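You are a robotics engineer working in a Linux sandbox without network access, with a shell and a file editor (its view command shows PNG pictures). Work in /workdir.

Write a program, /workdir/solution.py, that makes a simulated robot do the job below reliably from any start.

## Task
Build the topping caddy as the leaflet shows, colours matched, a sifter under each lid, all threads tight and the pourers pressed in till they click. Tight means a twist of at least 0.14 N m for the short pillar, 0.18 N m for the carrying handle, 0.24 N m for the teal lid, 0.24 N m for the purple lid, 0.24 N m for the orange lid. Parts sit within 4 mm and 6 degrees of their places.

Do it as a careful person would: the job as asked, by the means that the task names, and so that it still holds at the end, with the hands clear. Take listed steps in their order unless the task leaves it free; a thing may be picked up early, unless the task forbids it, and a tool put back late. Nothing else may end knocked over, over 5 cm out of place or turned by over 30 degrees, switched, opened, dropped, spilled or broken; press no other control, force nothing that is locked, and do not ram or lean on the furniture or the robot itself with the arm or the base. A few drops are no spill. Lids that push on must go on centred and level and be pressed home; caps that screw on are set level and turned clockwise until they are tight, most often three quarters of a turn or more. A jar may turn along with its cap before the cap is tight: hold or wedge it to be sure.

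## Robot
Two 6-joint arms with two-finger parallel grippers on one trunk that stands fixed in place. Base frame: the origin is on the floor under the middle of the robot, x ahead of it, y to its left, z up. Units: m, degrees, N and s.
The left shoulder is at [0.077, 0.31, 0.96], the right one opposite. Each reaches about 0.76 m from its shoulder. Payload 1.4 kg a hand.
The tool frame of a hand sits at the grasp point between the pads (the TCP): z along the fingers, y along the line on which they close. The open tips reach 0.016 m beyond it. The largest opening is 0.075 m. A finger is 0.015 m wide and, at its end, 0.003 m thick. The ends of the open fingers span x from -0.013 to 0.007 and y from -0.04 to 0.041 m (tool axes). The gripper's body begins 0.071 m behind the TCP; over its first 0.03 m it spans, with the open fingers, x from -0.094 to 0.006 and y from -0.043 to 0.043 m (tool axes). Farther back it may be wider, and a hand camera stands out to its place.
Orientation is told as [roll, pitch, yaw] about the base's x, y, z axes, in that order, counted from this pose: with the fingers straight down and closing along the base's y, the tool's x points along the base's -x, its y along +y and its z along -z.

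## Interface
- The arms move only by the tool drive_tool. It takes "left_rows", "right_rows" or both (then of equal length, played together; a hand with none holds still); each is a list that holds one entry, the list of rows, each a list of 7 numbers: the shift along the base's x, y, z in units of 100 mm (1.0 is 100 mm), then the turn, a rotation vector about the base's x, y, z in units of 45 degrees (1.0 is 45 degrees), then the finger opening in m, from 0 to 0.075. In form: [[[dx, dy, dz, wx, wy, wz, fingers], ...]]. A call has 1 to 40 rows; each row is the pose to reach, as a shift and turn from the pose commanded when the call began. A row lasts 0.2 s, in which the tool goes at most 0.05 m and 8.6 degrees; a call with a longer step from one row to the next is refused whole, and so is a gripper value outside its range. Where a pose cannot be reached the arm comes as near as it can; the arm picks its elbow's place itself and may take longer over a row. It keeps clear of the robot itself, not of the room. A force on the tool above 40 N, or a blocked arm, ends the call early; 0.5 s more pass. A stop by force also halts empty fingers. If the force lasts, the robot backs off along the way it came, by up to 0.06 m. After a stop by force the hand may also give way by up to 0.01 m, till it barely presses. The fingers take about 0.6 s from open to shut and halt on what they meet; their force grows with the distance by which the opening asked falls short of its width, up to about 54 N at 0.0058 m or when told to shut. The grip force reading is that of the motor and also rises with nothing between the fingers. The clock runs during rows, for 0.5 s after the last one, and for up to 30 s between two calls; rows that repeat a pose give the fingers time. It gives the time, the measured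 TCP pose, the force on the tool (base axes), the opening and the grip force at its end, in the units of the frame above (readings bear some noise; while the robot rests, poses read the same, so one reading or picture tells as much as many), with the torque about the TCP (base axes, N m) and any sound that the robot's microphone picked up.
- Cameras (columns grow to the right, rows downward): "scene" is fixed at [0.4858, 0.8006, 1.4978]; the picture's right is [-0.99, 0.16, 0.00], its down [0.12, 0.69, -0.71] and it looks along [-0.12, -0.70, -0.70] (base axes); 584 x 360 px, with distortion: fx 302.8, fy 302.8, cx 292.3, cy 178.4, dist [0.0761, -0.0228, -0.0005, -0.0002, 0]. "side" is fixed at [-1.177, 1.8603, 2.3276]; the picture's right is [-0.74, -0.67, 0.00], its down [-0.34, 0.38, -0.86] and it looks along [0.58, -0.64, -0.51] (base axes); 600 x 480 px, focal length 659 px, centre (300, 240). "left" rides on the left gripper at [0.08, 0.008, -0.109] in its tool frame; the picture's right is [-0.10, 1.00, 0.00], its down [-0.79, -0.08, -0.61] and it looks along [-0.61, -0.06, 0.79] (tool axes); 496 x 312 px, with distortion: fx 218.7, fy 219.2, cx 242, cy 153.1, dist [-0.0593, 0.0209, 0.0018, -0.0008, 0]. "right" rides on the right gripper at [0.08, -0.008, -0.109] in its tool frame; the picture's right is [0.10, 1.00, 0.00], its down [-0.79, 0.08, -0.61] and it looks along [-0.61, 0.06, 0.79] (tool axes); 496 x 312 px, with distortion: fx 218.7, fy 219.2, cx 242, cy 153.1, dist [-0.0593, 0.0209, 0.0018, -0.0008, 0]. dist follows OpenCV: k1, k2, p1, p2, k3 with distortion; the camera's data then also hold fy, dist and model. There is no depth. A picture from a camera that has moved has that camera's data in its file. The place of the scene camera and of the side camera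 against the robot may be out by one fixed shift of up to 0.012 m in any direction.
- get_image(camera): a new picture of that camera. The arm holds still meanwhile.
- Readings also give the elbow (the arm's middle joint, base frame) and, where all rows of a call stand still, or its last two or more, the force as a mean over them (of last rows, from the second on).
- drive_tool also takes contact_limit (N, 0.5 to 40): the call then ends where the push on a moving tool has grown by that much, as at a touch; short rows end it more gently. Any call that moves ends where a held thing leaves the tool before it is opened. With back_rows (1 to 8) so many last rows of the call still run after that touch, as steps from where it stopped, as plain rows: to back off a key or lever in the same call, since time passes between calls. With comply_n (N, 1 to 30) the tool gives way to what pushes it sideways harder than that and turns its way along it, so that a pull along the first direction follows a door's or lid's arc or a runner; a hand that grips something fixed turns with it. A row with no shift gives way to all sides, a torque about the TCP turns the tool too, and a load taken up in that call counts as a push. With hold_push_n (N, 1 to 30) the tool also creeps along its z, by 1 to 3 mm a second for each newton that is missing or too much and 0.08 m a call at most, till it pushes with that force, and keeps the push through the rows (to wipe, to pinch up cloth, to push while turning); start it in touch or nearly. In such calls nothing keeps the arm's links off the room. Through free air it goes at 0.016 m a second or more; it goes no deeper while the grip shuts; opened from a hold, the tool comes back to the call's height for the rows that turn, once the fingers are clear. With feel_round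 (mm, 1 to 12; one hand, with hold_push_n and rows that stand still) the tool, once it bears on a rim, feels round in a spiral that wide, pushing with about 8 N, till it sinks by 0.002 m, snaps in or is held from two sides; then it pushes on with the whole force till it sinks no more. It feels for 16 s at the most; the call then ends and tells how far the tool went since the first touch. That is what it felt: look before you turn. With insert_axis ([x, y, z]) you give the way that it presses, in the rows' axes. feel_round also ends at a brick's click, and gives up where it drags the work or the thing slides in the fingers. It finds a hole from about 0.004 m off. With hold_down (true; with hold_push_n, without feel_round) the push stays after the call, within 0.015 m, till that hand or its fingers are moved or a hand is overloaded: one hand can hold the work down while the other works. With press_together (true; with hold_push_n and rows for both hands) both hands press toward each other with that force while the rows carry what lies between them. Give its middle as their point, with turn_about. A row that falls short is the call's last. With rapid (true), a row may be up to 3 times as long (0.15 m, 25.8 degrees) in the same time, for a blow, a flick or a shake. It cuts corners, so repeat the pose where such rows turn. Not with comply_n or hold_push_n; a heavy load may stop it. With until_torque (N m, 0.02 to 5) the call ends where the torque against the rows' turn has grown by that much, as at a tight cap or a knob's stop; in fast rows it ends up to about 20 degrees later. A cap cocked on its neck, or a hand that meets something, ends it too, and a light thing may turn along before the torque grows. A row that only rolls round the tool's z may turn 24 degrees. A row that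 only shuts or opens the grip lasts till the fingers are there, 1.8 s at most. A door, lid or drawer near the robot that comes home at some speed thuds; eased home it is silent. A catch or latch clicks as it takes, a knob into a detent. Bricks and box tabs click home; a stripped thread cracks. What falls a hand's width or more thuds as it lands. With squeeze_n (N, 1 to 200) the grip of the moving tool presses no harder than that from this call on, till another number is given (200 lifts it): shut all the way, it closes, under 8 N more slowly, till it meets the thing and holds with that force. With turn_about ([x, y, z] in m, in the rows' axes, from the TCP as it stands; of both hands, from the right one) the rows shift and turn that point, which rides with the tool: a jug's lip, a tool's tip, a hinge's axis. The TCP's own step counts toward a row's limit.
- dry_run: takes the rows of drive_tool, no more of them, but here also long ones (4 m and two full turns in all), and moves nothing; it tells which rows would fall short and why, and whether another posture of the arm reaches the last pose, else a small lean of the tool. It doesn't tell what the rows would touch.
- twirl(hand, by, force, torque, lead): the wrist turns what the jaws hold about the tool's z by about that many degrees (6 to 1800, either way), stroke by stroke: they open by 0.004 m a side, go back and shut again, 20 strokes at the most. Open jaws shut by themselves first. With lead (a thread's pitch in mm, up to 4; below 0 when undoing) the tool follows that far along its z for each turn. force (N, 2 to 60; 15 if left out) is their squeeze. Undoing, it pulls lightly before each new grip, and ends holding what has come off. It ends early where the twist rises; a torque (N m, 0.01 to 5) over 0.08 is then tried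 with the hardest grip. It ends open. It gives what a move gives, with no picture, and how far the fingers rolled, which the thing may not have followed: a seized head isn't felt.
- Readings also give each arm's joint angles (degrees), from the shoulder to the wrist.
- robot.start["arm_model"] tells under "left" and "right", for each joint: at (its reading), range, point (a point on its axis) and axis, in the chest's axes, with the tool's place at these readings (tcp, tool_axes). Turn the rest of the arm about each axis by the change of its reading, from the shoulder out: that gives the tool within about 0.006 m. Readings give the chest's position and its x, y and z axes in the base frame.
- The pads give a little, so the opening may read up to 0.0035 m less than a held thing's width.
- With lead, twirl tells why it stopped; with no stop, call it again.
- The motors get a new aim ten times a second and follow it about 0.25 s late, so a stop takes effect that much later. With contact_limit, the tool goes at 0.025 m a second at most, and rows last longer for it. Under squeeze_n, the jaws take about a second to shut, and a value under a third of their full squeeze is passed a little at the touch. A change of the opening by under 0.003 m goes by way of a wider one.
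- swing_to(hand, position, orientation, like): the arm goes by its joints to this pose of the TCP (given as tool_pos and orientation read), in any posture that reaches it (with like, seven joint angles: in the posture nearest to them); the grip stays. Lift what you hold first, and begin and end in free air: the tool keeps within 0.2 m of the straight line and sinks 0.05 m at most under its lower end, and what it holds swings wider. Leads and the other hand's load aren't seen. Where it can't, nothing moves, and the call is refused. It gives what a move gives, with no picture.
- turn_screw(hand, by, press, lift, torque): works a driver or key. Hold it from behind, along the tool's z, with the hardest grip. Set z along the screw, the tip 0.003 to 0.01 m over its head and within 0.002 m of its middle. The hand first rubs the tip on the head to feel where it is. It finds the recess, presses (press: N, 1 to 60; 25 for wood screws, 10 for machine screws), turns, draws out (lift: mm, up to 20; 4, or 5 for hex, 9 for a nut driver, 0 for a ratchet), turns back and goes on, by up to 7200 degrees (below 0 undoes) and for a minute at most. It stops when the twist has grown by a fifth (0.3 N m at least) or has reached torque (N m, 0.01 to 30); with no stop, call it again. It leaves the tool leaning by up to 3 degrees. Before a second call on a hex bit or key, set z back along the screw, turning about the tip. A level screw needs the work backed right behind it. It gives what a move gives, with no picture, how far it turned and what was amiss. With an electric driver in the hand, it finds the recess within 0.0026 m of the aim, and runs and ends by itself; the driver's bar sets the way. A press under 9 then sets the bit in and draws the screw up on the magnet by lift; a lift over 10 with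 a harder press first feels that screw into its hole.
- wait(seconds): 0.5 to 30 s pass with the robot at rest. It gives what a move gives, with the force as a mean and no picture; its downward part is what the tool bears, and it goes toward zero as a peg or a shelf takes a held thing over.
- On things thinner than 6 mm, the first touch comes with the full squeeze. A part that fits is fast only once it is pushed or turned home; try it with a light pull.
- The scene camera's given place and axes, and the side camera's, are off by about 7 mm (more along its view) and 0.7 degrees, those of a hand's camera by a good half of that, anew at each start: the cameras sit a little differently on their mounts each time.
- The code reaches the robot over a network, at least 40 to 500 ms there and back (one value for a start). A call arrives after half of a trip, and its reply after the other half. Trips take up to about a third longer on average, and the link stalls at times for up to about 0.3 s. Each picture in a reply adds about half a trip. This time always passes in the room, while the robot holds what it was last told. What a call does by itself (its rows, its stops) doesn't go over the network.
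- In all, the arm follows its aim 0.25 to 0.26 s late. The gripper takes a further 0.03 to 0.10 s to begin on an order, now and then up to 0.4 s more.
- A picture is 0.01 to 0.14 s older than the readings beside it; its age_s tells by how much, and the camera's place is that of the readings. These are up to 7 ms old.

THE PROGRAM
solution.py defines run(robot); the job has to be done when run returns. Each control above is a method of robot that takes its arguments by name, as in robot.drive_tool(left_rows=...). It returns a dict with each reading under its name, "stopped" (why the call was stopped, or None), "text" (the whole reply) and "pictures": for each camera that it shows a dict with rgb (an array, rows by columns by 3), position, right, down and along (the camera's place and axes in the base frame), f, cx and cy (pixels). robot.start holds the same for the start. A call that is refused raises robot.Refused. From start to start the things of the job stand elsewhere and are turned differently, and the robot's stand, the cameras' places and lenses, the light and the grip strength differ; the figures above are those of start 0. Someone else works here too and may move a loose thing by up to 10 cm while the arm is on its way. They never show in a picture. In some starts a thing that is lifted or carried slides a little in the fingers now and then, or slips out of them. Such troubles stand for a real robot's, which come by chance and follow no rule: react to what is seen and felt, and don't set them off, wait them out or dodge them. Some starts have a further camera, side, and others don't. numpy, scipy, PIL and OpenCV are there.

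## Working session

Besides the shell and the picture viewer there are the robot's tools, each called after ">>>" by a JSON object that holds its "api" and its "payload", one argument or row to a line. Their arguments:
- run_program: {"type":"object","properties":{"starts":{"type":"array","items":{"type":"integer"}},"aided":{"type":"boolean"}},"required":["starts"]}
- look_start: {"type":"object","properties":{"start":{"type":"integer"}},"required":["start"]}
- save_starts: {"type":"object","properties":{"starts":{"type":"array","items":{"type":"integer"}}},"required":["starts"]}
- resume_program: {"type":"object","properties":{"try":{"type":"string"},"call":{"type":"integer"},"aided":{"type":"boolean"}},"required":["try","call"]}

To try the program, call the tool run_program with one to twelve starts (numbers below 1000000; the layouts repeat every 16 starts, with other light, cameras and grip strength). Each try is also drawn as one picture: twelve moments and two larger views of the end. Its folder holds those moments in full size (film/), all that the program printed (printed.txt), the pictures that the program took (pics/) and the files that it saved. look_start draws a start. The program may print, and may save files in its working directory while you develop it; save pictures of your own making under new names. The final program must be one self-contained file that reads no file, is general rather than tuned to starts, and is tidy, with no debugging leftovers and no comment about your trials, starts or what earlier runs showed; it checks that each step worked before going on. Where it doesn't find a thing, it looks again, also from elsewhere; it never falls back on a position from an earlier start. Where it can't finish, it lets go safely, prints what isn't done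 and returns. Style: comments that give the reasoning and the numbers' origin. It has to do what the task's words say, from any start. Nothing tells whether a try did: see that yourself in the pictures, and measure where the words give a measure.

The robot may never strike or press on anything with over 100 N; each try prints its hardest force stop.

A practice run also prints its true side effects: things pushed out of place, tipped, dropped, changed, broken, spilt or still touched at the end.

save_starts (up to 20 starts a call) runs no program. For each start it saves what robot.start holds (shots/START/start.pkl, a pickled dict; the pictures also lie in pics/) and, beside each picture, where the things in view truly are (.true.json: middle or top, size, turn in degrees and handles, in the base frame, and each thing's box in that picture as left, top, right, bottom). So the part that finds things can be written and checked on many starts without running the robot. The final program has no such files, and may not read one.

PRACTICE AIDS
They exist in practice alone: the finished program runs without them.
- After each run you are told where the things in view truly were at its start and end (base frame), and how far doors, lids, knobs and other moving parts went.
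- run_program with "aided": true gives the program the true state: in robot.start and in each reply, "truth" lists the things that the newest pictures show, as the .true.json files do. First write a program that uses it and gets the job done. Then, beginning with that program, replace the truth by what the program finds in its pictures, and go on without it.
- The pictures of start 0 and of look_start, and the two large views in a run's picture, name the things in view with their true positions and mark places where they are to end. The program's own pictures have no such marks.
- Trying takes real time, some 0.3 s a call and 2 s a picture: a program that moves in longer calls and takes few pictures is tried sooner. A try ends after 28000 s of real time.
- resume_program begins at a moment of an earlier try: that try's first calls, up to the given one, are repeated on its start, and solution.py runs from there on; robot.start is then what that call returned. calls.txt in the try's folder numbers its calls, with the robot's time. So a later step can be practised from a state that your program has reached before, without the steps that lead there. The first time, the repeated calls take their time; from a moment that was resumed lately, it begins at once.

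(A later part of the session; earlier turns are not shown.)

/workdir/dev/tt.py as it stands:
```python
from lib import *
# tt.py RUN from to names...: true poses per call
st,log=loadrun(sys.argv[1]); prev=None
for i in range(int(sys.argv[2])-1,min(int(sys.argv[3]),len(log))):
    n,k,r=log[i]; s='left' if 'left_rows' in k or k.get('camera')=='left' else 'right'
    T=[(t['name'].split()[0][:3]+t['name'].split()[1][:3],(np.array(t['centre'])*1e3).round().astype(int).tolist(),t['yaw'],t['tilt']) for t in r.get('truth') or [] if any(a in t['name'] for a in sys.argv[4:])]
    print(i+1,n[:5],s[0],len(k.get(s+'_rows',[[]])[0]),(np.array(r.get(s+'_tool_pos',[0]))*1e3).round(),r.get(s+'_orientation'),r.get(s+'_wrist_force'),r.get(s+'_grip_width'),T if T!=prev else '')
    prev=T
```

```bash
cd /workdir/dev; cat > sl3.py <<'EOF'
import sys,re,glob
for f in sorted(glob.glob('/workdir/runs/03[456]*/log.txt')):
    cur=None; out=[]
    for l in open(f):
        m=re.match(r'\[(\d+)\] plan (.*?) [\d.]+ (left|right) (h.*)',l)
        if m: cur=m.group(2); how=m.group(4); n=0
        m=re.match(r'\[(\d+)\]    see (.) (.*?) (\d+)/(\d+) s ([\d.]+) \[(.*)\]',l)
        if m and m.group(3)==cur:
            n+=1; v=[float(x) for x in m.group(7).split()]
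            if 2<=n<=4 and (max(map(abs,v[:3]))>3.5 or max(map(abs,v[3:5]))>4 or int(m.group(4))<.55*int(m.group(5))) and int(m.group(5))>14: out.append('%s %s | %s'%(cur,how.strip(),l.strip()[:110]))
    print(f.split('/')[3]); 
    for o in out: print('    ',re.sub(' +',' ',o))
EOF
python3 sl3.py | cut -c1-170
```

```text
034_start33
     pillar h 19 lean 30 head -49 -> -28 | [44] see l pillar 32/69 s 1.0 [-2.6 1.6 2.7 -0.1 -0.3 1.1]
     pillar h 19 lean 30 head -49 -> -28 | [131] see l pillar 28/60 s 4.4 [19.7 3.1 3.5 -1.4 0.2 13.8]
     red pourer h 24 lean 22 head 3 -> -13 | [331] see r red pourer 20/38 s 2.3 [ 3. -0.4 -2.1 2.1 -0.8 1.6]
     yellow pourer h 24 lean 30 head 11 -> 27 | [369] see r yellow pourer 36/45 s 3.2 [11.5 6.5 -8.5 0.3 1.2 0.4]
     purple shaker h 68 lean 60 head -53 -> -44 | [401] see l purple shaker 26/58 s 1.6 [ 0.6 1.3 0.5 -0.6 0.1 -0.1]
     orange shaker h 68 lean 60 head 19 -> 39 | [424] see r orange shaker 28/52 s 1.2 [ 0. -0.4 0.8 -0.1 0.3 0. ]
     orange shaker h 68 lean 60 head 19 -> 39 | [426] see r orange shaker 45/55 s 1.4 [ 0.7 -0.8 5.1 0.2 -1.3 -0.1]
     sifter 2 h 18 lean 7 head 26 -> -112 | [485] see l sifter 2 24/24 s 2.3 [ 3.1 3.3 -7.7 3.7 -4.5 0.2]
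     purple lid h 14 lean 45 head -26 -> 6 | [573] see r purple lid 51/62 s 3.4 [18.6 3.2 -5.9 -0.5 2.8 1.4]
     purple lid h 14 lean 45 head -26 -> 6 | [625] see r purple lid 41/62 s 2.3 [ 4.5 -0.4 -1.6 -1.4 -1.3 0. ]
     purple shaker h 94 lean 45 head -28 -> -28 | [635] see r purple shaker 56/124 s 6.2 [ 7.3 -15.6 -0.7 -1.5 -2.5 1. ]
     purple shaker h 94 lean 45 head -28 -> -28 | [636] see r purple shaker 82/110 s 3.0 [ 0.3 -5.7 -2.6 0.7 -0.1 3.6]
     orange shaker h 94 lean 30 head 40 -> 39 | [718] see l orange shaker 44/51 s 6.7 [ 3.7 -38.7 27.4 -17.4 -2.3 -5.3]
     orange shaker h 94 lean 30 head 40 -> 39 | [719] see r orange shaker 66/66 s 2.1 [ 0.4 -1.4 4. 0.3 0.2 -0. ]
     orange shaker h 94 lean 30 head 40 -> 39 | [733] see l orange shaker 27/82 s 1.1 [-0.6 0. 0.2 -0.1 -0.1 0.1]
034_start34
     pillar h 19 lean 38 head 26 -> 78 | [125] see r pillar 41/68 s 3.7 [ -1.4 -17.6 0.3 -0.1 1.3 -28.4]
     pillar h 19 lean 22 head 36 -> 51 | [146] see r pillar 45/82 s 2.4 [-9.1 -9.3 7.1 -0.5 0.5 -7. ]
     pillar h 19 lean 22 head 36 -> 51 | [149] see r pillar 38/87 s 4.2 [ 4. -19.5 8.6 1.3 2.1 31. ]
     pillar h 19 lean 22 head 36 -> 51 | [152] see r pillar 43/73 s 2.3 [-5.6 -4. 2.6 0.4 0.4 27.9]
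     pillar h 19 lean 45 head -35 -> -35 | [177] see l pillar 26/85 s 3.1 [-19.9 6.6 4. 0.3 -0.6 1.5]
     pillar h 19 lean 15 head -34 -> -34 | [198] see l pillar 29/43 s 2.9 [13.9 -8.4 -8.3 -1.1 0.8 -6.2]
034_start35
     pillar h 19 lean 38 head -77 -> -4 | [44] see l pillar 34/63 s 2.4 [ 1.6 -0. 1.5 -1.9 0.1 0.7]
     pillar h 19 lean 38 head -77 -> -4 | [46] see r pillar 16/21 s 2.0 [ 1.8 -6.2 3.9 -0.2 0.5 1. ]
     pillar h 19 lean 38 head -77 -> -4 | [115] see l pillar 31/66 s 4.3 [8.3 6.5 5.1 1.2 1. 9.7]
     red pourer h 24 lean 22 head -4 -> -2 | [321] see r red pourer 21/42 s 2.0 [ 3.4 0.4 -2.1 1.7 -0.2 2. ]
     purple shaker h 68 lean 60 head -55 -> -41 | [386] see l purple shaker 24/52 s 2.5 [ 1.1 -0.5 0.6 0.6 0.9 0. ]
     purple shaker h 68 lean 60 head -55 -> -41 | [388] see r purple shaker 17/21 s 0.9 [ 2.6 0.9 -4. 0.1 -0.2 0. ]
     sifter 3 h 18 lean 30 head 19 -> -38 | [486] see r sifter 3 24/29 s 5.4 [ 2.1 1.6 -1.7 8.5 -10.1 -0. ]
     purple lid h 14 lean 45 head -47 -> 16 | [502] see r purple lid 47/71 s 4.7 [16. 5.6 -8.2 -1.9 4.4 1.1]
     purple lid h 14 lean 45 head -47 -> 16 | [504] see l purple lid 24/30 s 1.0 [ 0.3 -7.5 -1.9 0.3 0.6 -0.1]
     purple lid h 14 lean 45 head -47 -> 16 | [548] see r purple lid 40/61 s 1.5 [ 5.4 -2.9 -1.1 0.7 1.6 0.2]
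     purple shaker h 94 lean 45 head -18 -> -18 | [570] see r purple shaker 45/92 s 1.5 [ 1. -1.8 -0.7 -1.3 -0.7 -0.2]
     purple shaker h 94 lean 45 head -18 -> -18 | [573] see l purple shaker 51/54 s 2.6 [-4.7 2.6 6. 0.4 0.3 0. ]
     purple shaker h 94 lean 45 head -18 -> -18 | [583] see l purple shaker 53/56 s 1.8 [-5. 2. 3.3 0.6 0.7 -0.2]
     orange shaker h 94 lean 30 head 40 -> 40 | [660] see l orange shaker 54/99 s 2.2 [ 0.5 5.2 -3.2 -0.6 -0.1 0.1]
     orange shaker h 94 lean 30 head 40 -> 40 | [663] see r orange shaker 55/67 s 3.6 [-1.9 -2.4 7.2 0.6 -0.5 0.1]
     teal lid h 14 lean 38 head -52 -> -38 | [716] see l teal lid 79/84 s 3.4 [-1.3 4. 0.4 1.3 -0.4 0.1]
     teal shaker h 94 lean 38 head -30 -> -31 | [736] see r teal shaker 47/93 s 1.0 [ 0.6 -1.4 -0.2 -1. -0.5 0. ]
034_start36
     pillar h 19 lean 30 head -56 -> -30 | [52] see l pillar 21/71 s 2.8 [-10.3 6.3 9.8 -0.5 0. -0.2]
     pillar h 19 lean 30 head -56 -> -30 | [53] see l pillar 28/44 s 1.7 [-2.6 1.7 3.1 -2.8 -4.7 1.9]
     pillar h 19 lean 30 head -56 -> -30 | [65] see l pillar 22/47 s 2.5 [ 8.1 -5.1 -5.7 -0.1 2.7 1.4]
     pillar h 19 lean 30 head -2 -> 72 | [116] see r pillar 29/62 s 1.8 [-0.7 -3.3 3. -0.7 1.6 -0.6]
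     pillar h 19 lean 45 head -42 -> -42 | [239] see l pillar 24/73 s 3.3 [-12.8 0.7 2.5 1.9 -1.5 19. ]
     pillar h 19 lean 45 head -42 -> -42 | [242] see l pillar 26/80 s 2.8 [ 2.6 7.7 -1.5 -1.6 0.9 -6.4]
     handle h 117 lean 38 head -19 -> 54 | [281] see r handle 115/120 s 2.3 [ 1.5 3.7 -0.3 1.2 -0.3 3.1]
     red pourer h 24 lean 22 head 3 -> -11 | [422] see r red pourer 17/37 s 2.4 [ 3.8 -0.5 -1.3 2. 0.2 0.3]
     red pourer h 24 lean 22 head 3 -> -11 | [433] see r red pourer 29/35 s 1.8 [-2.5 -0.4 3.7 0.7 0. -0.2]
     yellow pourer h 24 lean 30 head 11 -> 27 | [460] see r yellow pourer 42/48 s 3.3 [11.9 7. -8.7 0. 1.5 0.6]
     purple shaker h 68 lean 60 head -51 -> -45 | [487] see l purple shaker 28/56 s 1.0 [-0.1 0.6 0.4 -0.4 0.3 -0. ]
     purple lid h 14 lean 45 head -47 -> 14 | [604] see r purple lid 48/65 s 3.5 [18.7 6. -6.3 -0.9 3. 0.5]
     purple lid h 14 lean 45 head -47 -> 14 | [606] see l purple lid 20/20 s 1.8 [ 3.4 -5.4 -2. 2.8 0.1 -2.7]
     purple shaker h 94 lean 45 head -37 -> -22 | [660] see r purple shaker 33/85 s 1.3 [ 0.1 -1.5 -1.7 -0.5 -0.1 -0.1]
     purple shaker h 94 lean 45 head -37 -> -22 | [661] see r purple shaker 43/86 s 1.9 [-0.3 -1.3 -2.2 -0.5 -0.3 0.1]
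     purple shaker h 94 lean 45 head -37 -> -22 | [675] see r purple shaker 44/86 s 1.4 [ 0.5 -1. -1.2 -1.5 -0.6 0.1]
     orange shaker h 94 lean 30 head -53 -> -53 | [769] see l orange shaker 63/65 s 2.2 [-2.2 3.2 4.8 0.4 0.9 0.2]
     teal shaker h 94 lean 30 head -50 -> -50 | [858] see r teal shaker 36/68 s 3.2 [ 0.4 -0.5 4.9 -0.5 -0.5 0.2]
     teal shaker h 94 lean 30 head -50 -> -50 | [861] see l teal shaker 61/69 s 2.1 [-3.8 4.2 3.9 0.1 0.2 0.1]
     teal shaker h 94 lean 30 head -50 -> -50 | [870] see l teal shaker 65/68 s 1.6 [-2.9 3.4 3.8 0.2 0.1 0.1]
034_start37
     pillar h 19 lean 30 head -64 -> 1 | [36] see l pillar 33/65 s 1.2 [ 0.4 -0.2 -1. -0. 1.4 -0.4]
     pillar h 19 lean 30 head -64 -> 1 | [108] see l pillar 42/83 s 3.2 [-16.1 -9.5 7.8 0. -0.4 20.6]
     pillar h 19 lean 30 head -64 -> 1 | [111] see l pillar 39/71 s 2.3 [-7.5 -8.5 4.7 -0.2 -0.3 11.7]
     pillar h 19 lean 30 head 34 -> 49 | [143] see r pillar 41/66 s 1.3 [ 3.3 5.6 -0.5 0.2 -0.4 -2.3]
     pillar h 19 lean 30 head 34 -> 49 | [150] see r pillar 24/52 s 3.7 [ 2.8 9. 4.1 -0.2 -0.2 11.5]
     pillar h 19 lean 30 head 34 -> 49 | [153] see r pillar 43/67 s 4.8 [ -6.8 4.8 7.5 0.9 -1. -10.3]
     pillar h 19 lean 45 head 41 -> 41 | [176] see r pillar 26/63 s 3.2 [ 6. 5.1 -0.6 -1.2 -3. 3.1]
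     pillar h 19 lean 45 head 41 -> 41 | [179] see r pillar 27/50 s 4.4 [ 0.8 27.2 -6.9 -0.3 0.3 3.8]
     pillar h 19 lean 45 head 41 -> 41 | [182] see r pillar 36/65 s 3.6 [-2.4 14.8 -0.3 -0.5 2. 6.2]
     pillar h 19 lean 15 head -39 -> -39 | [222] see l pillar 26/57 s 3.3 [ 7.8 -1.8 2.9 0.7 -0.1 33.2]
     pillar h 19 lean 15 head 41 -> 41 | [270] see r pillar 41/79 s 1.3 [ 1.2 2.1 0.3 0. -0. -19.5]
     pillar h 19 lean 15 head 41 -> 41 | [273] see r pillar 24/82 s 1.2 [-0.3 0.9 2.2 -0. 0.9 3. ]
     pillar h 19 lean 15 head 41 -> 41 | [276] see r pillar 23/51 s 3.2 [-4.1 16.6 -7.4 -0.4 0.8 -9.7]
034_start38
     pillar h 19 lean 30 head -56 -> -19 | [36] see l pillar 23/64 s 0.6 [ 0.6 -0.2 -0.4 0.3 -0. 1.4]
     pillar h 19 lean 30 head -56 -> -19 | [37] see l pillar 24/48 s 1.8 [ 1.4 -0.7 -1.2 -1.1 1.5 2.5]
     pillar h 19 lean 30 head -56 -> -19 | [49] see l pillar 36/54 s 2.7 [ 8.7 -2.9 -2.5 -3.6 -10.4 2.7]
     red pourer h 24 lean 22 head 3 -> -11 | [391] see r red pourer 13/36 s 3.1 [-1.3 0.2 0.1 -3.1 0.7 2.7]
     red pourer h 24 lean 22 head 3 -> -11 | [392] see r red pourer 19/38 s 0.6 [ 2.1 -0.4 -1.9 0. 0.6 0.1]
     green pourer h 24 lean 38 head -18 -> 17 | [417] see r green pourer 24/47 s 2.2 [ 1. 0.1 -0.7 1.9 1.1 0.3]
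     teal shaker h 68 lean 60 head -20 -> -34 | [535] see l teal shaker 31/63 s 3.2 [ 1.9 -0.4 0.4 -0.1 1.4 0.1]
     teal shaker h 68 lean 60 head -20 -> -34 | [537] see l teal shaker 44/50 s 1.3 [-1.2 2.4 4.9 -0.7 -1.2 0. ]
     sifter 1 h 18 lean 38 head 29 -> -28 | [547] see r sifter 1 11/16 s 0.7 [ 5.1 7.4 -1.5 -0. 0.1 0. ]
     sifter 2 h 18 lean 30 head 30 -> -52 | [565] see r sifter 2 13/21 s 3.3 [ 1.5 1.2 -1.9 4.7 -8.1 -0.1]
     sifter 3 h 18 lean 30 head -15 -> -41 | [584] see r sifter 3 24/29 s 5.1 [ 3.4 4. -2.1 8.6 -10.1 0.2]
     purple shaker h 94 lean 45 head -37 -> -22 | [699] see r purple shaker 25/84 s 1.5 [-0.8 1.2 -1.5 -0.4 -0.4 0.1]
     purple shaker h 94 lean 45 head -37 -> -22 | [700] see r purple shaker 27/59 s 2.7 [-1.1 0.7 16.4 0.2 -0.1 -0. ]
     purple shaker h 94 lean 45 head -37 -> -22 | [713] see r purple shaker 41/87 s 0.9 [ 0.8 -0.6 0.8 -0.7 -0.7 0.2]
     orange lid h 14 lean 38 head 49 -> 31 | [771] see r orange lid 76/85 s 3.4 [-3.8 1.9 -0.1 0.5 1. -0.2]
     teal shaker h 94 lean 30 head -50 -> -50 | [884] see r teal shaker 18/57 s 2.7 [ 2.7 -0.7 16.4 -0.4 -0.5 -0. ]
     teal shaker h 94 lean 30 head -50 -> -50 | [896] see r teal shaker 28/90 s 1.5 [ 2.1 -1.1 -0.2 -0.7 -0.8 -0.1]
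034_start39
     pillar h 19 lean 30 head -79 -> -3 | [66] see l pillar 25/70 s 2.7 [-3.8 0.8 -0.7 -0.7 0.2 -0.4]
     pillar h 19 lean 30 head -79 -> -3 | [67] see l pillar 27/60 s 4.2 [18.4 -2.6 -3.5 1.2 -4.5 2.3]
     pillar h 19 lean 30 head 40 -> 40 | [200] see r pillar 30/60 s 2.1 [-1.8 7.2 -0.8 -0.2 -0.5 23.8]
     pillar h 19 lean 30 head 40 -> 40 | [203] see r pillar 45/80 s 2.1 [-7.8 -8.3 4.2 0.4 -0.8 -9.6]
     pillar h 19 lean 30 head 40 -> 40 | [206] see r pillar 23/59 s 2.1 [ 5.7 -2.3 -2.1 -0.4 -1. -7.5]
     red pourer h 24 lean 22 head -4 -> -9 | [408] see r red pourer 21/41 s 2.3 [ 3.9 -0.2 -1.5 1.8 -0.1 2.7]
     purple shaker h 68 lean 52 head -65 -> -42 | [473] see l purple shaker 29/60 s 1.5 [ 2.4 -2.4 -1.7 0.5 0.3 -0. ]
     purple shaker h 68 lean 52 head -65 -> -42 | [475] see r purple shaker 17/20 s 1.2 [ 4. 2.8 -4.7 0.7 1.3 0. ]
     sifter 3 h 18 lean 0 head 1 -> -144 | [560] see l sifter 3 23/24 s 1.8 [-7.3 -2.2 14. -2.6 2.9 -0.8]
     sifter 3 h 18 lean 30 head -7 -> -39 | [577] see r sifter 3 19/20 s 2.8 [ 5.8 3.5 -2.7 -0.9 0.8 -0. ]
     purple lid h 14 lean 45 head -61 -> 16 | [602] see r purple lid 44/59 s 2.7 [13.3 5.4 -3.7 -0.8 2.5 0.1]
     purple lid h 14 lean 45 head -61 -> 16 | [650] see r purple lid 31/49 s 2.1 [ 9.6 -3.1 -3.3 0.3 0.4 -0.4]
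034_start40
     pillar h 19 lean 30 head -46 -> -27 | [38] see l pillar 26/63 s 1.7 [ 0.2 0.1 0.4 -1.6 0.5 -1. ]
     pillar h 19 lean 30 head -46 -> -27 | [51] see l pillar 19/47 s 1.4 [-3.8 1.8 2.5 0.1 2.4 -1.2]
035_start34
     pillar h 19 lean 30 head -57 -> -27 | [47] see r pillar 14/16 s 1.7 [-3. -5. 2.1 -0.1 -0.4 -0. ]
     teal shaker h 68 lean 30 head 21 -> -30 | [172] see l teal shaker 26/93 s 4.2 [20. -7.1 3.4 0.3 0.2 0.2]
035_start37
     base h 43 lean 30 head -26 -> -34 | [129] see l base 80/480 s 1.2 [-0.5 -1. -0.4 -0.2 0.1 -0.2]
035_start40
     pillar h 19 lean 30 head -47 -> -28 | [36] see l pillar 57/62 s 1.8 [ 4.2 -2.3 -1.3 0.1 0.6 -1.6]
036_start41
     teal shaker h 68 lean 60 head -74 -> -32 | [398] see l teal shaker 26/80 s 3.9 [19.3 -9.9 -4. 0. 0.1 0.3]
     teal shaker h 68 lean 60 head -74 -> -32 | [405] see l teal shaker 0/41 s 0.0 [0. 0. 0. 0. 0. 0.]
     teal shaker h 68 lean 60 head -74 -> -32 | [407] see l teal shaker 0/35 s 0.0 [0. 0. 0. 0. 0. 0.]
     sifter 1 h 18 lean 38 head -45 -> -27 | [450] see r sifter 1 30/36 s 1.8 [ 1.2 4.4 -2.1 1.4 -0.1 0. ]
     sifter 3 h 18 lean 38 head 9 -> -32 | [489] see r sifter 3 16/19 s 0.6 [ 5.8 5.7 -4.5 -0.2 -1.5 -0. ]
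036_start42
     handle h 117 lean 38 head -24 -> 51 | [192] see l handle 95/102 s 2.8 [-0.6 5.8 -0. 0.9 -0.8 -0. ]
     sifter 3 h 18 lean 30 head 21 -> -36 | [487] see r sifter 3 22/23 s 0.9 [ 3.2 5.5 -3.3 0.7 -0.2 -0. ]
036_start43
     yellow cruet h 82 lean 52 head 23 -> 25 | [290] see r yellow cruet 75/107 s 5.8 [-8.1 -5.8 0.8 -2.3 4.1 1.5]
     sifter 2 h 18 lean 30 head 26 -> -52 | [444] see r sifter 2 20/24 s 0.8 [-4. -5.1 3.7 1.3 0.9 -0. ]
     sifter 2 h 18 lean 45 head 26 -> -52 | [516] see l sifter 2 57/68 s 1.3 [ 3.1 -4.8 -0.8 -1.5 -0.1 0. ]
     purple lid h 14 lean 0 head -66 -> 162 | [573] see r purple lid 13/30 s 5.5 [ 19.1 15.2 -10.8 1.9 2.5 -3.9]
036_start44
     pillar h 19 lean 30 head -65 -> -36 | [52] see l pillar 15/40 s 3.0 [ 1.8 -4.1 -9.9 1.3 -1.3 -22.3]
     pillar h 19 lean 30 head -65 -> -36 | [54] see l pillar 7/39 s 2.1 [-0.3 -0.3 -5.7 0.4 -0.7 -0.4]
     pillar h 19 lean 30 head -65 -> -36 | [61] see l pillar 28/38 s 1.5 [ 2.6 -0.3 -6.4 -0.1 0.8 -1.3]
     handle h 117 lean 30 head -10 -> 47 | [209] see r handle 110/120 s 2.9 [ 2.4 4.2 -2.3 0.6 0.3 3.6]
     handle h 117 lean 30 head -10 -> 47 | [284] see r handle 15/104 s 1.1 [ 1.7 -1.2 0.3 0. 0.1 -0. ]
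     green pourer h 24 lean 30 head -10 -> 54 | [403] see r green pourer 59/62 s 1.6 [ 2.4 3.8 -2.9 1.4 0.2 2.8]
     orange shaker h 68 lean 60 head 36 -> 72 | [468] see r orange shaker 94/106 s 5.0 [-2.1 -5.3 1. -5.3 2. -1.8]
     sifter 1 h 18 lean 45 head 39 -> -46 | [514] see r sifter 1 17/19 s 1.0 [ 4.2 2.4 -2.8 0.4 -2.6 0.1]
     sifter 3 h 18 lean 30 head -8 -> -43 | [550] see r sifter 3 18/19 s 1.3 [13.6 9. -9. -0.1 -3. 0. ]
     purple shaker h 94 lean 52 head -68 -> -68 | [669] see r purple shaker 88/100 s 5.7 [ 1.9 -2.8 -0. -5.9 -1.2 4.7]
036_start45
     pillar h 19 lean 30 head -55 -> -19 | [42] see r pillar 17/17 s 1.1 [-1.5 -3.6 0.7 0.2 -1.2 -0.2]
     base h 43 lean 30 head 327 -> 320 | [118] see l base 81/477 s 0.7 [ 0.9 -0.7 -0.6 -0.3 -0.4 -0.3]
     handle h 117 lean 38 head -40 -> 81 | [230] see r handle 0/109 s 0.0 [ 0. -0. -0. 0. 0. -0.]
     red cruet h 127 lean 45 head -32 -> 101 | [272] see l red cruet 69/69 s 6.0 [-3. 6.1 1.1 1.9 0.5 -0.6]
     sifter 1 h 18 lean 30 head 12 -> -58 | [507] see r sifter 1 30/31 s 1.3 [ 5.4 5.7 -2.6 0. -0.8 -0. ]
036_start46
     yellow cruet h 82 lean 38 head 20 -> 27 | [274] see r yellow cruet 16/108 s 1.1 [ 0.2 0.5 -1.4 0.3 0.1 -0.8]
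     yellow cruet h 82 lean 38 head 20 -> 27 | [275] see r yellow cruet 30/80 s 5.0 [ 21. 10.4 19.9 8.2 -16.4 1.3]
     yellow cruet h 82 lean 38 head 20 -> 27 | [277] see l yellow cruet 29/58 s 0.7 [ 2.8 0.9 2.6 1. -2.1 -0.2]
036_start47
     handle h 117 lean 30 head -26 -> 62 | [166] see r handle 114/124 s 2.5 [ 1.2 4.1 -1. 0.5 0.2 3.4]
     sifter 3 h 18 lean 30 head 30 -> -33 | [526] see r sifter 3 32/34 s 1.0 [ 2.3 4.7 -1.7 2.2 -0.8 0. ]
036_start48
     green pourer h 24 lean 38 head -17 -> 17 | [311] see r green pourer 58/65 s 1.4 [ 3.6 1.4 -0.6 0.3 -0.6 -0.1]
     sifter 1 h 18 lean 38 head 9 -> -22 | [412] see l sifter 1 7/24 s 1.6 [-9. -1.3 5.2 1.7 0.1 -8.7]
     sifter 1 h 18 lean 38 head 9 -> -22 | [417] see r sifter 1 4/24 s 4.0 [-12.1 -10. 13.3 3.3 -4.4 -0. ]
     sifter 1 h 18 lean 38 head 9 -> -22 | [419] see r sifter 1 2/24 s 2.3 [-10.3 -17.6 29.2 -0.9 0.8 -0.5]
036_start49
     sifter 3 h 18 lean 30 head 20 -> -42 | [466] see r sifter 3 24/26 s 0.9 [ 4.5 5.3 -3.7 1.5 -2. 0. ]
036_start50
     handle h 117 lean 38 head -25 -> 64 | [239] see r handle 98/106 s 11.8 [-10.5 -15.3 -3.1 1.6 -1.1 -0.8]
     green cruet h 127 lean 38 head -1 -> 45 | [303] see l green cruet 58/69 s 3.5 [-0.1 4.2 -0.7 1.1 -0.9 0. ]
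     sifter 1 h 18 lean 38 head 2 -> -42 | [470] see r sifter 1 22/26 s 0.6 [ 4.3 4.2 -3.6 0.5 -0.6 0. ]
     orange lid h 14 lean 45 head 92 -> 119 | [622] see r orange lid 89/91 s 4.3 [-16.3 -20.6 0.2 -0.5 0.1 0.1]
036_start51
     plate h 17 lean 38 head -43 -> -38 | [135] see l plate 227/386 s 3.9 [ 17.7 -15.3 -0.5 0.1 0.1 0.4]
036_start52
     pillar h 19 lean 30 head -48 -> -37 | [38] see r pillar 14/16 s 1.0 [ 3.3 4.2 -1.4 -0.8 -0.2 0.2]
     plate h 17 lean 30 head 44 -> 33 | [122] see l plate 237/387 s 4.5 [14.5 23.1 0. 0. -0. 0.6]
```

```bash
cd /workdir/dev; python3 tt.py 034_start38 484 490 "orange shaker" | cut -c1-200; python3 tt.py 034_start39 654 661 "purple shaker" | cut -c1-200;  python3 tt.py 036_start44 41 48 "pillar" | cut -c1-200; python3 tt.py 036_start46 270 286 "yellow cruet" | cut -c1-200; cat x5.py; grep -h -A12 "^drop\|^DROP" ../runs/03[0-3]*/log.txt | head -60
```

```text
484 drive r 2 [453. 274. 813.] [0.2, -60.5, 40.2] [-0.7, -1.8, 0.9] 0.0604 [('orasha', [452, 271, 784], -61.0, 0)]
485 drive r 1 [453. 274. 813.] [0.4, -60.3, 40.1] [-1.0, -2.1, -0.1] 0.0448 [('orasha', [453, 271, 784], -61.0, 0)]
486 drive r 5 [454. 273. 840.] [0.0, -59.9, 40.6] [-1.0, -2.8, -0.9] 0.0448 [('orasha', [452, 270, 811], -61.0, 1)]
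487 drive r 23 [383.  59. 964.] [0.6, -60.2, 42.4] [-2.5, -2.8, -0.1] 0.0 [('orasha', [419, 170, 784], -59.0, 0)]
488 drive r 22 [ 298. -399.  970.] [-1.5, -9.4, -17.4] [0.1, 0.1, -0.6] 0.0 
489 drive r 15 [364. -43. 950.] [-0.5, -9.7, 39.9] [-1.1, -2.9, 0.3] 0.0 
490 get_i r 0 [0.] None None None 
654 drive l 3 [359.  33. 874.] [0.9, -44.4, -19.8] [-1.1, 1.1, 0.9] 0.066 [('pursha', [370, 26, 796], 55.0, 0)]
655 drive l 5 [366.  28. 852.] [0.9, -44.6, -19.9] [-0.3, -0.1, -0.3] 0.066 
656 drive l 2 [368.  27. 851.] [0.2, -44.9, -19.5] [0.3, -0.1, 2.2] 0.066 
657 drive l 1 [367.  28. 850.] [0.1, -44.7, -19.6] [-0.4, -0.9, 0.9] 0.051 
658 drive l 9 [369.  25. 902.] [-0.8, -45.6, -19.3] [0.3, -0.2, 0.4] 0.0 [('pursha', [368, 26, 796], 55.0, 0)]
659 drive l 16 [290. 399. 967.] [0.9, -9.6, 16.0] [0.1, -1.1, -0.8] 0.0 
660 drive r 16 [365. -23. 950.] [-1.1, -10.2, 44.0] [2.3, 1.8, 1.2] 0.0661 
661 get_i r 0 [0.] None None None 
41 drive l 2 [ 348. -160.  772.] [0.2, -31.7, -64.8] [1.7, -2.3, -1.5] 0.0378 [('shopil', [351, -155, 768], -70.0, 0)]
42 drive l 1 [ 348. -160.  772.] [0.0, -31.7, -64.7] [-0.3, 0.2, 0.2] 0.0223 [('shopil', [352, -154, 769], -66.0, 0)]
43 drive l 5 [ 348. -156.  801.] [0.0, -31.1, -64.4] [2.9, -4.3, -2.6] 0.0223 [('shopil', [351, -152, 797], -66.0, 1)]
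44 drive l 14 [475.  60. 824.] [-1.2, -33.4, -36.6] [0.9, -2.0, 0.6] 0.0038 [('shopil', [472, 63, 794], -26.0, 13)]
45 drive l 2 [475.  59. 825.] [-1.5, -33.7, -36.5] [0.4, -0.4, -0.5] 0.0038 [('shopil', [472, 62, 794], -26.0, 13)]
46 drive l 1 [475.  59. 825.] [-1.4, -33.7, -36.7] [0.0, 0.1, -0.8] 0.0178 [('shopil', [476, 58, 792], -27.0, 0)]
47 drive l 7 [465.  65. 870.] [-1.4, -34.0, -36.7] [0.5, 0.4, -0.6] 0.0178 
48 drive l 16 [294. 405. 969.] [1.0, -11.2, 17.4] [1.7, 1.0, 0.9] 0.0178 
270 drive r 5 [644. -84. 831.] [-1.9, -40.4, 22.9] [-2.7, -0.6, 0.2] 0.0598 [('yelcru', [644, -91, 807], -102.0, 0)]
271 drive r 1 [646. -85. 829.] [-1.8, -41.0, 22.7] [-6.1, -2.8, 1.3] 0.0464 [('yelcru', [644, -90, 808], -102.0, 1)]
272 drive r 5 [648. -84. 862.] [-1.7, -41.2, 22.8] [3.0, 1.4, -1.7] 0.0451 [('yelcru', [645, -89, 812], -106.0, 0)]
273 drive r 12 [471. -91. 899.] [-3.0, -41.7, 30.2] [2.3, 0.5, -0.7] 0.0405 [('yelcru', [484, -94, 851], -85.0, 47)]
274 get_i r 0 [0.] None None None 
275 get_i r 0 [0.] None None None 
276 drive l 18 [357. -18. 907.] [-2.9, -62.8, -42.9] [-1.2, 2.3, 1.8] 0.0437 
277 get_i l 0 [0.] None None None 
278 drive l 18 [299. 404. 974.] [-0.5, -13.2, 17.9] [0.3, 0.3, -0.8] 0.0437 [('yelcru', [484, -94, 851], -85.0, 48)]
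279 drive r 3 [468. -87. 891.] [-1.5, -41.4, 29.8] [0.1, -1.0, -0.1] 0.0406 [('yelcru', [483, -89, 845], -82.0, 54)]
280 drive r 2 [467. -88. 889.] [-1.2, -41.0, 29.5] [0.8, -0.5, 0.3] 0.0405 [('yelcru', [483, -89, 843], -82.0, 56)]
281 drive r 2 [467. -88. 887.] [-1.3, -40.6, 29.8] [0.2, -1.5, -0.5] 0.0405 [('yelcru', [482, -88, 842], -81.0, 57)]
282 drive r 4 [467. -88. 874.] [-1.2, -40.8, 29.4] [-3.9, -3.0, -0.2] 0.0402 [('yelcru', [486, -87, 831], -77.0, 66)]
283 drive r 2 [464. -89. 871.] [-1.0, -40.1, 29.3] [0.0, -1.1, 0.6] 0.0404 [('yelcru', [484, -88, 829], -75.0, 70)]
284 drive r 1 [462. -89. 870.] [-0.5, -39.7, 29.2] [-0.2, -0.1, -0.4] 0.0541 [('yelcru', [475, -90, 816], -64.0, 97)]
285 drive r 7 [446. -97. 908.] [0.3, -38.0, 29.0] [0.1, 1.0, -1.2] 0.0541 
286 drive r 15 [ 299. -405.  971.] [-1.3, -12.5, -15.0] [0.0, 0.0, 0.0] 0.0541 
def drop(b,part,h,rng,spot=None):
    for s in ([spot] if spot is not None else rng.permutation(b.free_spots(part)[:25])):
        score,take,give=b.plan(part,Seat(None,s,0,h,0,0))
        if score: break
    else: print('no plan',part.name); return
    arm=take.arm; b.pick(take,part)
    T=b.tool_for(part,pose(s+Z*h),give.heading); a=rng.uniform(0,7); v=np.array([np.cos(a),np.sin(a),0])*.022
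    b.travel(arm,shifted(T,-2*v))
    b.drive(arm,arm.solve([shifted(T,k*v) for k in (-1.5,-.5,.5,1.5,2.5,3,3)]),[0,OPEN,OPEN,OPEN,OPEN,OPEN,OPEN])
    arm.held,arm.load=None,0; b.call('wait',seconds=2)
    n=TN.get(part.name,'sifter insert' if 'sifter' in part.name else part.name)
    c=[t for t in b.robot.latest if t['name']==n]; t=min(c,key=lambda t:length(np.array(t['centre'])-s)) if c else None
    print('DROP',part.name,'h %.0f'%(h/MM),'at',s,'->',t and (t['centre'],t['yaw'],t['tilt']))
    b.parts.remove(part); P=np.array(t['centre']) if t and t['centre'][2]>.7 else s
    for turn,el in ((0,58),(40,45)): b.glance(b.nearer_arm(P),P,.3,turn*DEG,el*DEG)
    c=[t for t in b.robot.latest if t['name']==n]; print('   later',[(t['centre'],t['yaw'],t['tilt']) for t in c],len(b.robot.log))
    b.checkpoint('done_drop%d'%len(b.robot.log))
def experiment(r):
    b=Job(r); logged(b); b.survey(); steps=list(b.steps()); k=int(os.getcwd().split('start')[-1].split('/')[0]) if 'start' in os.getcwd() else int(r.start['left_tool_pos'][0]*1e4); print(os.getcwd(),k); rng=np.random.default_rng(k)
    for s in steps[:3]: b.fit(s); b.done+=1; b.note('done',s.part)
    L=[b.pourers['red'],b.shakers['teal'],b.lids['orange'],b.sifters[0],b.cruets['green'],b.pourers['green'],b.handle,b.shakers['purple'],b.cruets['red'],b.lids['teal'],b.sifters[1],b.pourers['yellow']]
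    for p in L:
        try: drop(b,p,rng.uniform(.05,.15),rng)
        except Trouble as x: print('T',x); b.free_hands()
```

```bash
cd /workdir; sed -n '/plan yellow cruet/,/TROUBLE the yellow/p' runs/036_start52/log.txt | grep -v "see . base" | cut -c1-150 | head -90; grep -h "plan .* cruet" runs/036*/log.txt | cut -c1-80
```

```text
[274] plan yellow cruet 0.95 right h 127 lean 52 head 22 -> 26
[276]    see r yellow cruet 63/74 s 1.2 [-1.3 -1.2 -0.1 -0.   0.1  0.1]
[283]    see r yellow cruet 61/68 s 1.8 [-1.2  0.2  0.6  0.6  0.4  0.7]
    doubt 1.40 at -157
[286]    lowered to 35.2 [-0.8  0.6 33.2] err [-3 -1 0]t0 F [0.0, -0.4, 0.0]
[287]    lowered to 23.5 [-1.3  1.2 21.2] err [-3 -1 0]t0 F [0.2, -0.1, 0.8]
[288]    lowered to 11.7 [-1.1  1.  11.3] err [-2 -1 0]t0 F [-1.9, -1.2, 3.3]
[289]    lowered to 0.0 [-6.7  6.9 11.3] err [ 1 0 -1]t2 F [-3.8, -1.1, 5.4]
[290]    lowered to 0.0 [-2.7  2.1 10.8] err [ 1 0 -1]t3 F [-2.4, -1.6, -0.7]
[291]    lowered to 0.0 [-2.7  2.7  9.7] err [ 1 0 -1]t3 F [0.0, -0.1, -0.1]
[293]    see r yellow cruet 61/66 s 0.9 [-1.9 -1.1  1.2 -0.3  0.5 -0.2]
    doubt 1.52 at -155
[295]    see l plate 81/114 s 7.9 [-6.4 -3.6 -0.4  0.  -0.2 -2.5]
[295]    see l yellow cruet 57/64 s 1.6 [-1.   1.6 -0.2 -0.3  0.7  2.2]
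[295]    see l red cruet 37/45 s 7.8 [-2.5 -8.5  0.9  0.4 -0.5 -1.1]
[295]    see l handle 92/96 s 7.1 [-4.9 -4.4  0.7 -0.1  0.1 -1.1]
    doubt 1.15 at -161
[301]    lowered to 35.2 [-4.6  4.9 43.2] err [-9 -4 -2]t1 F [-0.6, -0.2, 0.8]
[302]    lowered to 35.2 [ 1.3 -0.3 43.5] err [-9 -4 -1]t1 F [1.3, 0.2, -0.4]
[303]    lowered to 35.2 [ 7.4 -6.2 36.1] err [-9 -4 -1]t3 F [-0.5, -0.2, -1.2]
[304]    lowered to 23.5 [ 3.6 -4.4 19.9] err [-9 -4 -1]t2 F [-0.1, -1.0, 1.0]
[305]    lowered to 11.7 [ 3.4 -3.7 12.6] err [-8 -4 -1]t2 F [-3.1, -1.2, 2.6]
[306]    lowered to 0.0 [-6.2  6.4 12.7] err [-2 -1 -2]t6 F [-4.5, -1.2, 5.6]
[307]    lowered to 0.0 [-0.7  1.  13. ] err [-2 -2 -2]t7 F [0.4, -0.2, -1.0]
[308]    lowered to 0.0 [-0.5  0.5 12. ] err [-3 -2 -2]t7 F [0.7, 0.1, -0.7]
[310]    see r yellow cruet 59/64 s 1.7 [-3.2 -2.   1.2 -0.2  0.3  0.6]
    doubt 1.55 at -153
[312]    see l plate 91/131 s 8.4 [-7.7 -3.1  0.4 -0.1 -0.2 -2.5]
[312]    see l yellow cruet 57/63 s 2.2 [-1.6  1.3  0.8 -0.8  1.   1.3]
    doubt 1.20 at -158
[318]    lowered to 35.2 [-8.2  7.4 42.7] err [-7 -4 -2]t1 F [-0.9, -0.6, 2.3]
[319]    lowered to 35.2 [-0.3 -0.9 43. ] err [-8 -5 -2]t1 F [-1.3, -0.9, 0.3]
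[320]    lowered to 35.2 [ 0.1 -2.  43. ] err [-7 -5 -2]t1 F [-0.7, -0.3, 2.1]
[322]    see r handle 127/137 s 6.3 [-4.1 -0.1  0.2 -0.  -0.3 -1. ]
[322]    see r yellow cruet 59/64 s 1.3 [-0.4  0.   1.1  0.6 -0.6 -0.5]
    doubt 1.68 at -151
[324]    see l yellow cruet 71/82 s 3.2 [-0.7  1.6  1.9 -0.7  1.1 -0.1]
[324]    see l red cruet 35/35 s 5.0 [-2.  -2.3  0.9  0.4 -0.2 -0.2]
    doubt 0.66 at 159
[328]    lowered to 35.2 [ 1.5  0.4 32.7] err [-4 0 0]t1 F [-0.5, 0.2, 0.0]
[329]    lowered to 23.5 [ 0.7 -0.8 20.1] err [-5 0 -1]t1 F [-0.3, -0.8, -0.7]
[330]    lowered to 11.7 [-1.2  1.  12.8] err [-4 -1 -1]t0 F [-1.8, -0.2, 1.0]
[331]    lowered to 0.0 [-8.8  6.6 12.4] err [ 0 1 -2]t2 F [-4.0, -1.6, 6.4]
[332]    lowered to 0.0 [-3.2  0.7 12.7] err [-1 1 -1]t4 F [0.8, -0.2, -0.9]
[333]    lowered to 0.0 [-2.3  0.1 12.6] err [ 0 1 -1]t4 F [0.5, -0.6, -1.3]
the yellow cruet does not go in; trying again
[334] TROUBLE the yellow cruet does not go in
[233] plan red cruet 0.70 right h 127 lean 52 head -75 -> 107
[259] plan green cruet 0.99 right h 82 lean 30 head -18 -> 60
[281] plan yellow cruet 1.00 right h 82 lean 38 head 12 -> 26
[263] plan red cruet 0.66 right h 127 lean 52 head -21 -> 107
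[284] plan green cruet 0.99 right h 127 lean 38 head -21 -> 60
[304] plan yellow cruet 1.00 right h 82 lean 38 head 13 -> 25
[221] plan red cruet 0.61 right h 127 lean 68 head -22 -> 85
[242] plan green cruet 0.99 right h 127 lean 38 head -15 -> 61
[268] plan yellow cruet 0.95 right h 82 lean 52 head 23 -> 25
[284] plan red cruet 0.67 right h 127 lean 52 head -31 -> 109
[312] plan red cruet 0.62 right h 127 lean 68 head -31 -> 79
[332] plan green cruet 1.00 right h 127 lean 38 head -6 -> 54
[355] plan yellow cruet 0.95 right h 127 lean 52 head 17 -> 27
[230] plan red cruet 0.65 right h 127 lean 60 head -54 -> 91
[262] plan red cruet 0.94 right h 127 lean 45 head -32 -> 101
[326] plan red cruet 0.62 right h 127 lean 75 head -62 -> 86
[346] plan green cruet 0.97 right h 127 lean 45 head -14 -> 73
[365] plan yellow cruet 0.98 right h 82 lean 45 head 21 -> 32
[225] plan red cruet 0.66 right h 127 lean 52 head -60 -> 109
[247] plan green cruet 0.88 right h 127 lean 60 head -38 -> -20
[266] plan yellow cruet 1.00 right h 82 lean 38 head 20 -> 27
[236] plan red cruet 0.64 right h 127 lean 60 head -63 -> 103
[258] plan green cruet 0.64 right h 127 lean 75 head 2 -> -4
[282] plan yellow cruet 1.00 right h 82 lean 30 head 14 -> 28
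[226] plan red cruet 0.62 right h 127 lean 60 head -11 -> 94
[248] plan green cruet 0.49 right h 127 lean 75 head -14 -> -28
[268] plan yellow cruet 1.00 right h 82 lean 38 head 15 -> 27
[229] plan red cruet 0.64 right h 127 lean 52 head -66 -> 108
[251] plan green cruet 0.99 right h 127 lean 38 head -16 -> 15
[273] plan yellow cruet 0.95 right h 127 lean 52 head 21 -> 26
[239] plan red cruet 0.63 right h 127 lean 60 head -5 -> 96
[269] plan red cruet 0.56 right h 127 lean 75 head 2 -> 87
[292] plan green cruet 1.00 right h 127 lean 38 head -1 -> 45
[313] plan yellow cruet 1.00 right h 127 lean 38 head 17 -> 30
[241] plan red cruet 0.61 right h 127 lean 60 head -45 -> 103
[262] plan green cruet 0.84 right h 127 lean 60 head -20 -> -11
[286] plan yellow cruet 1.00 right h 82 lean 38 head 16 -> 29
[229] plan red cruet 0.61 right h 127 lean 60 head -15 -> 93
[252] plan green cruet 0.99 right h 82 lean 30 head -17 -> 61
[274] plan yellow cruet 0.95 right h 127 lean 52 head 22 -> 26
```

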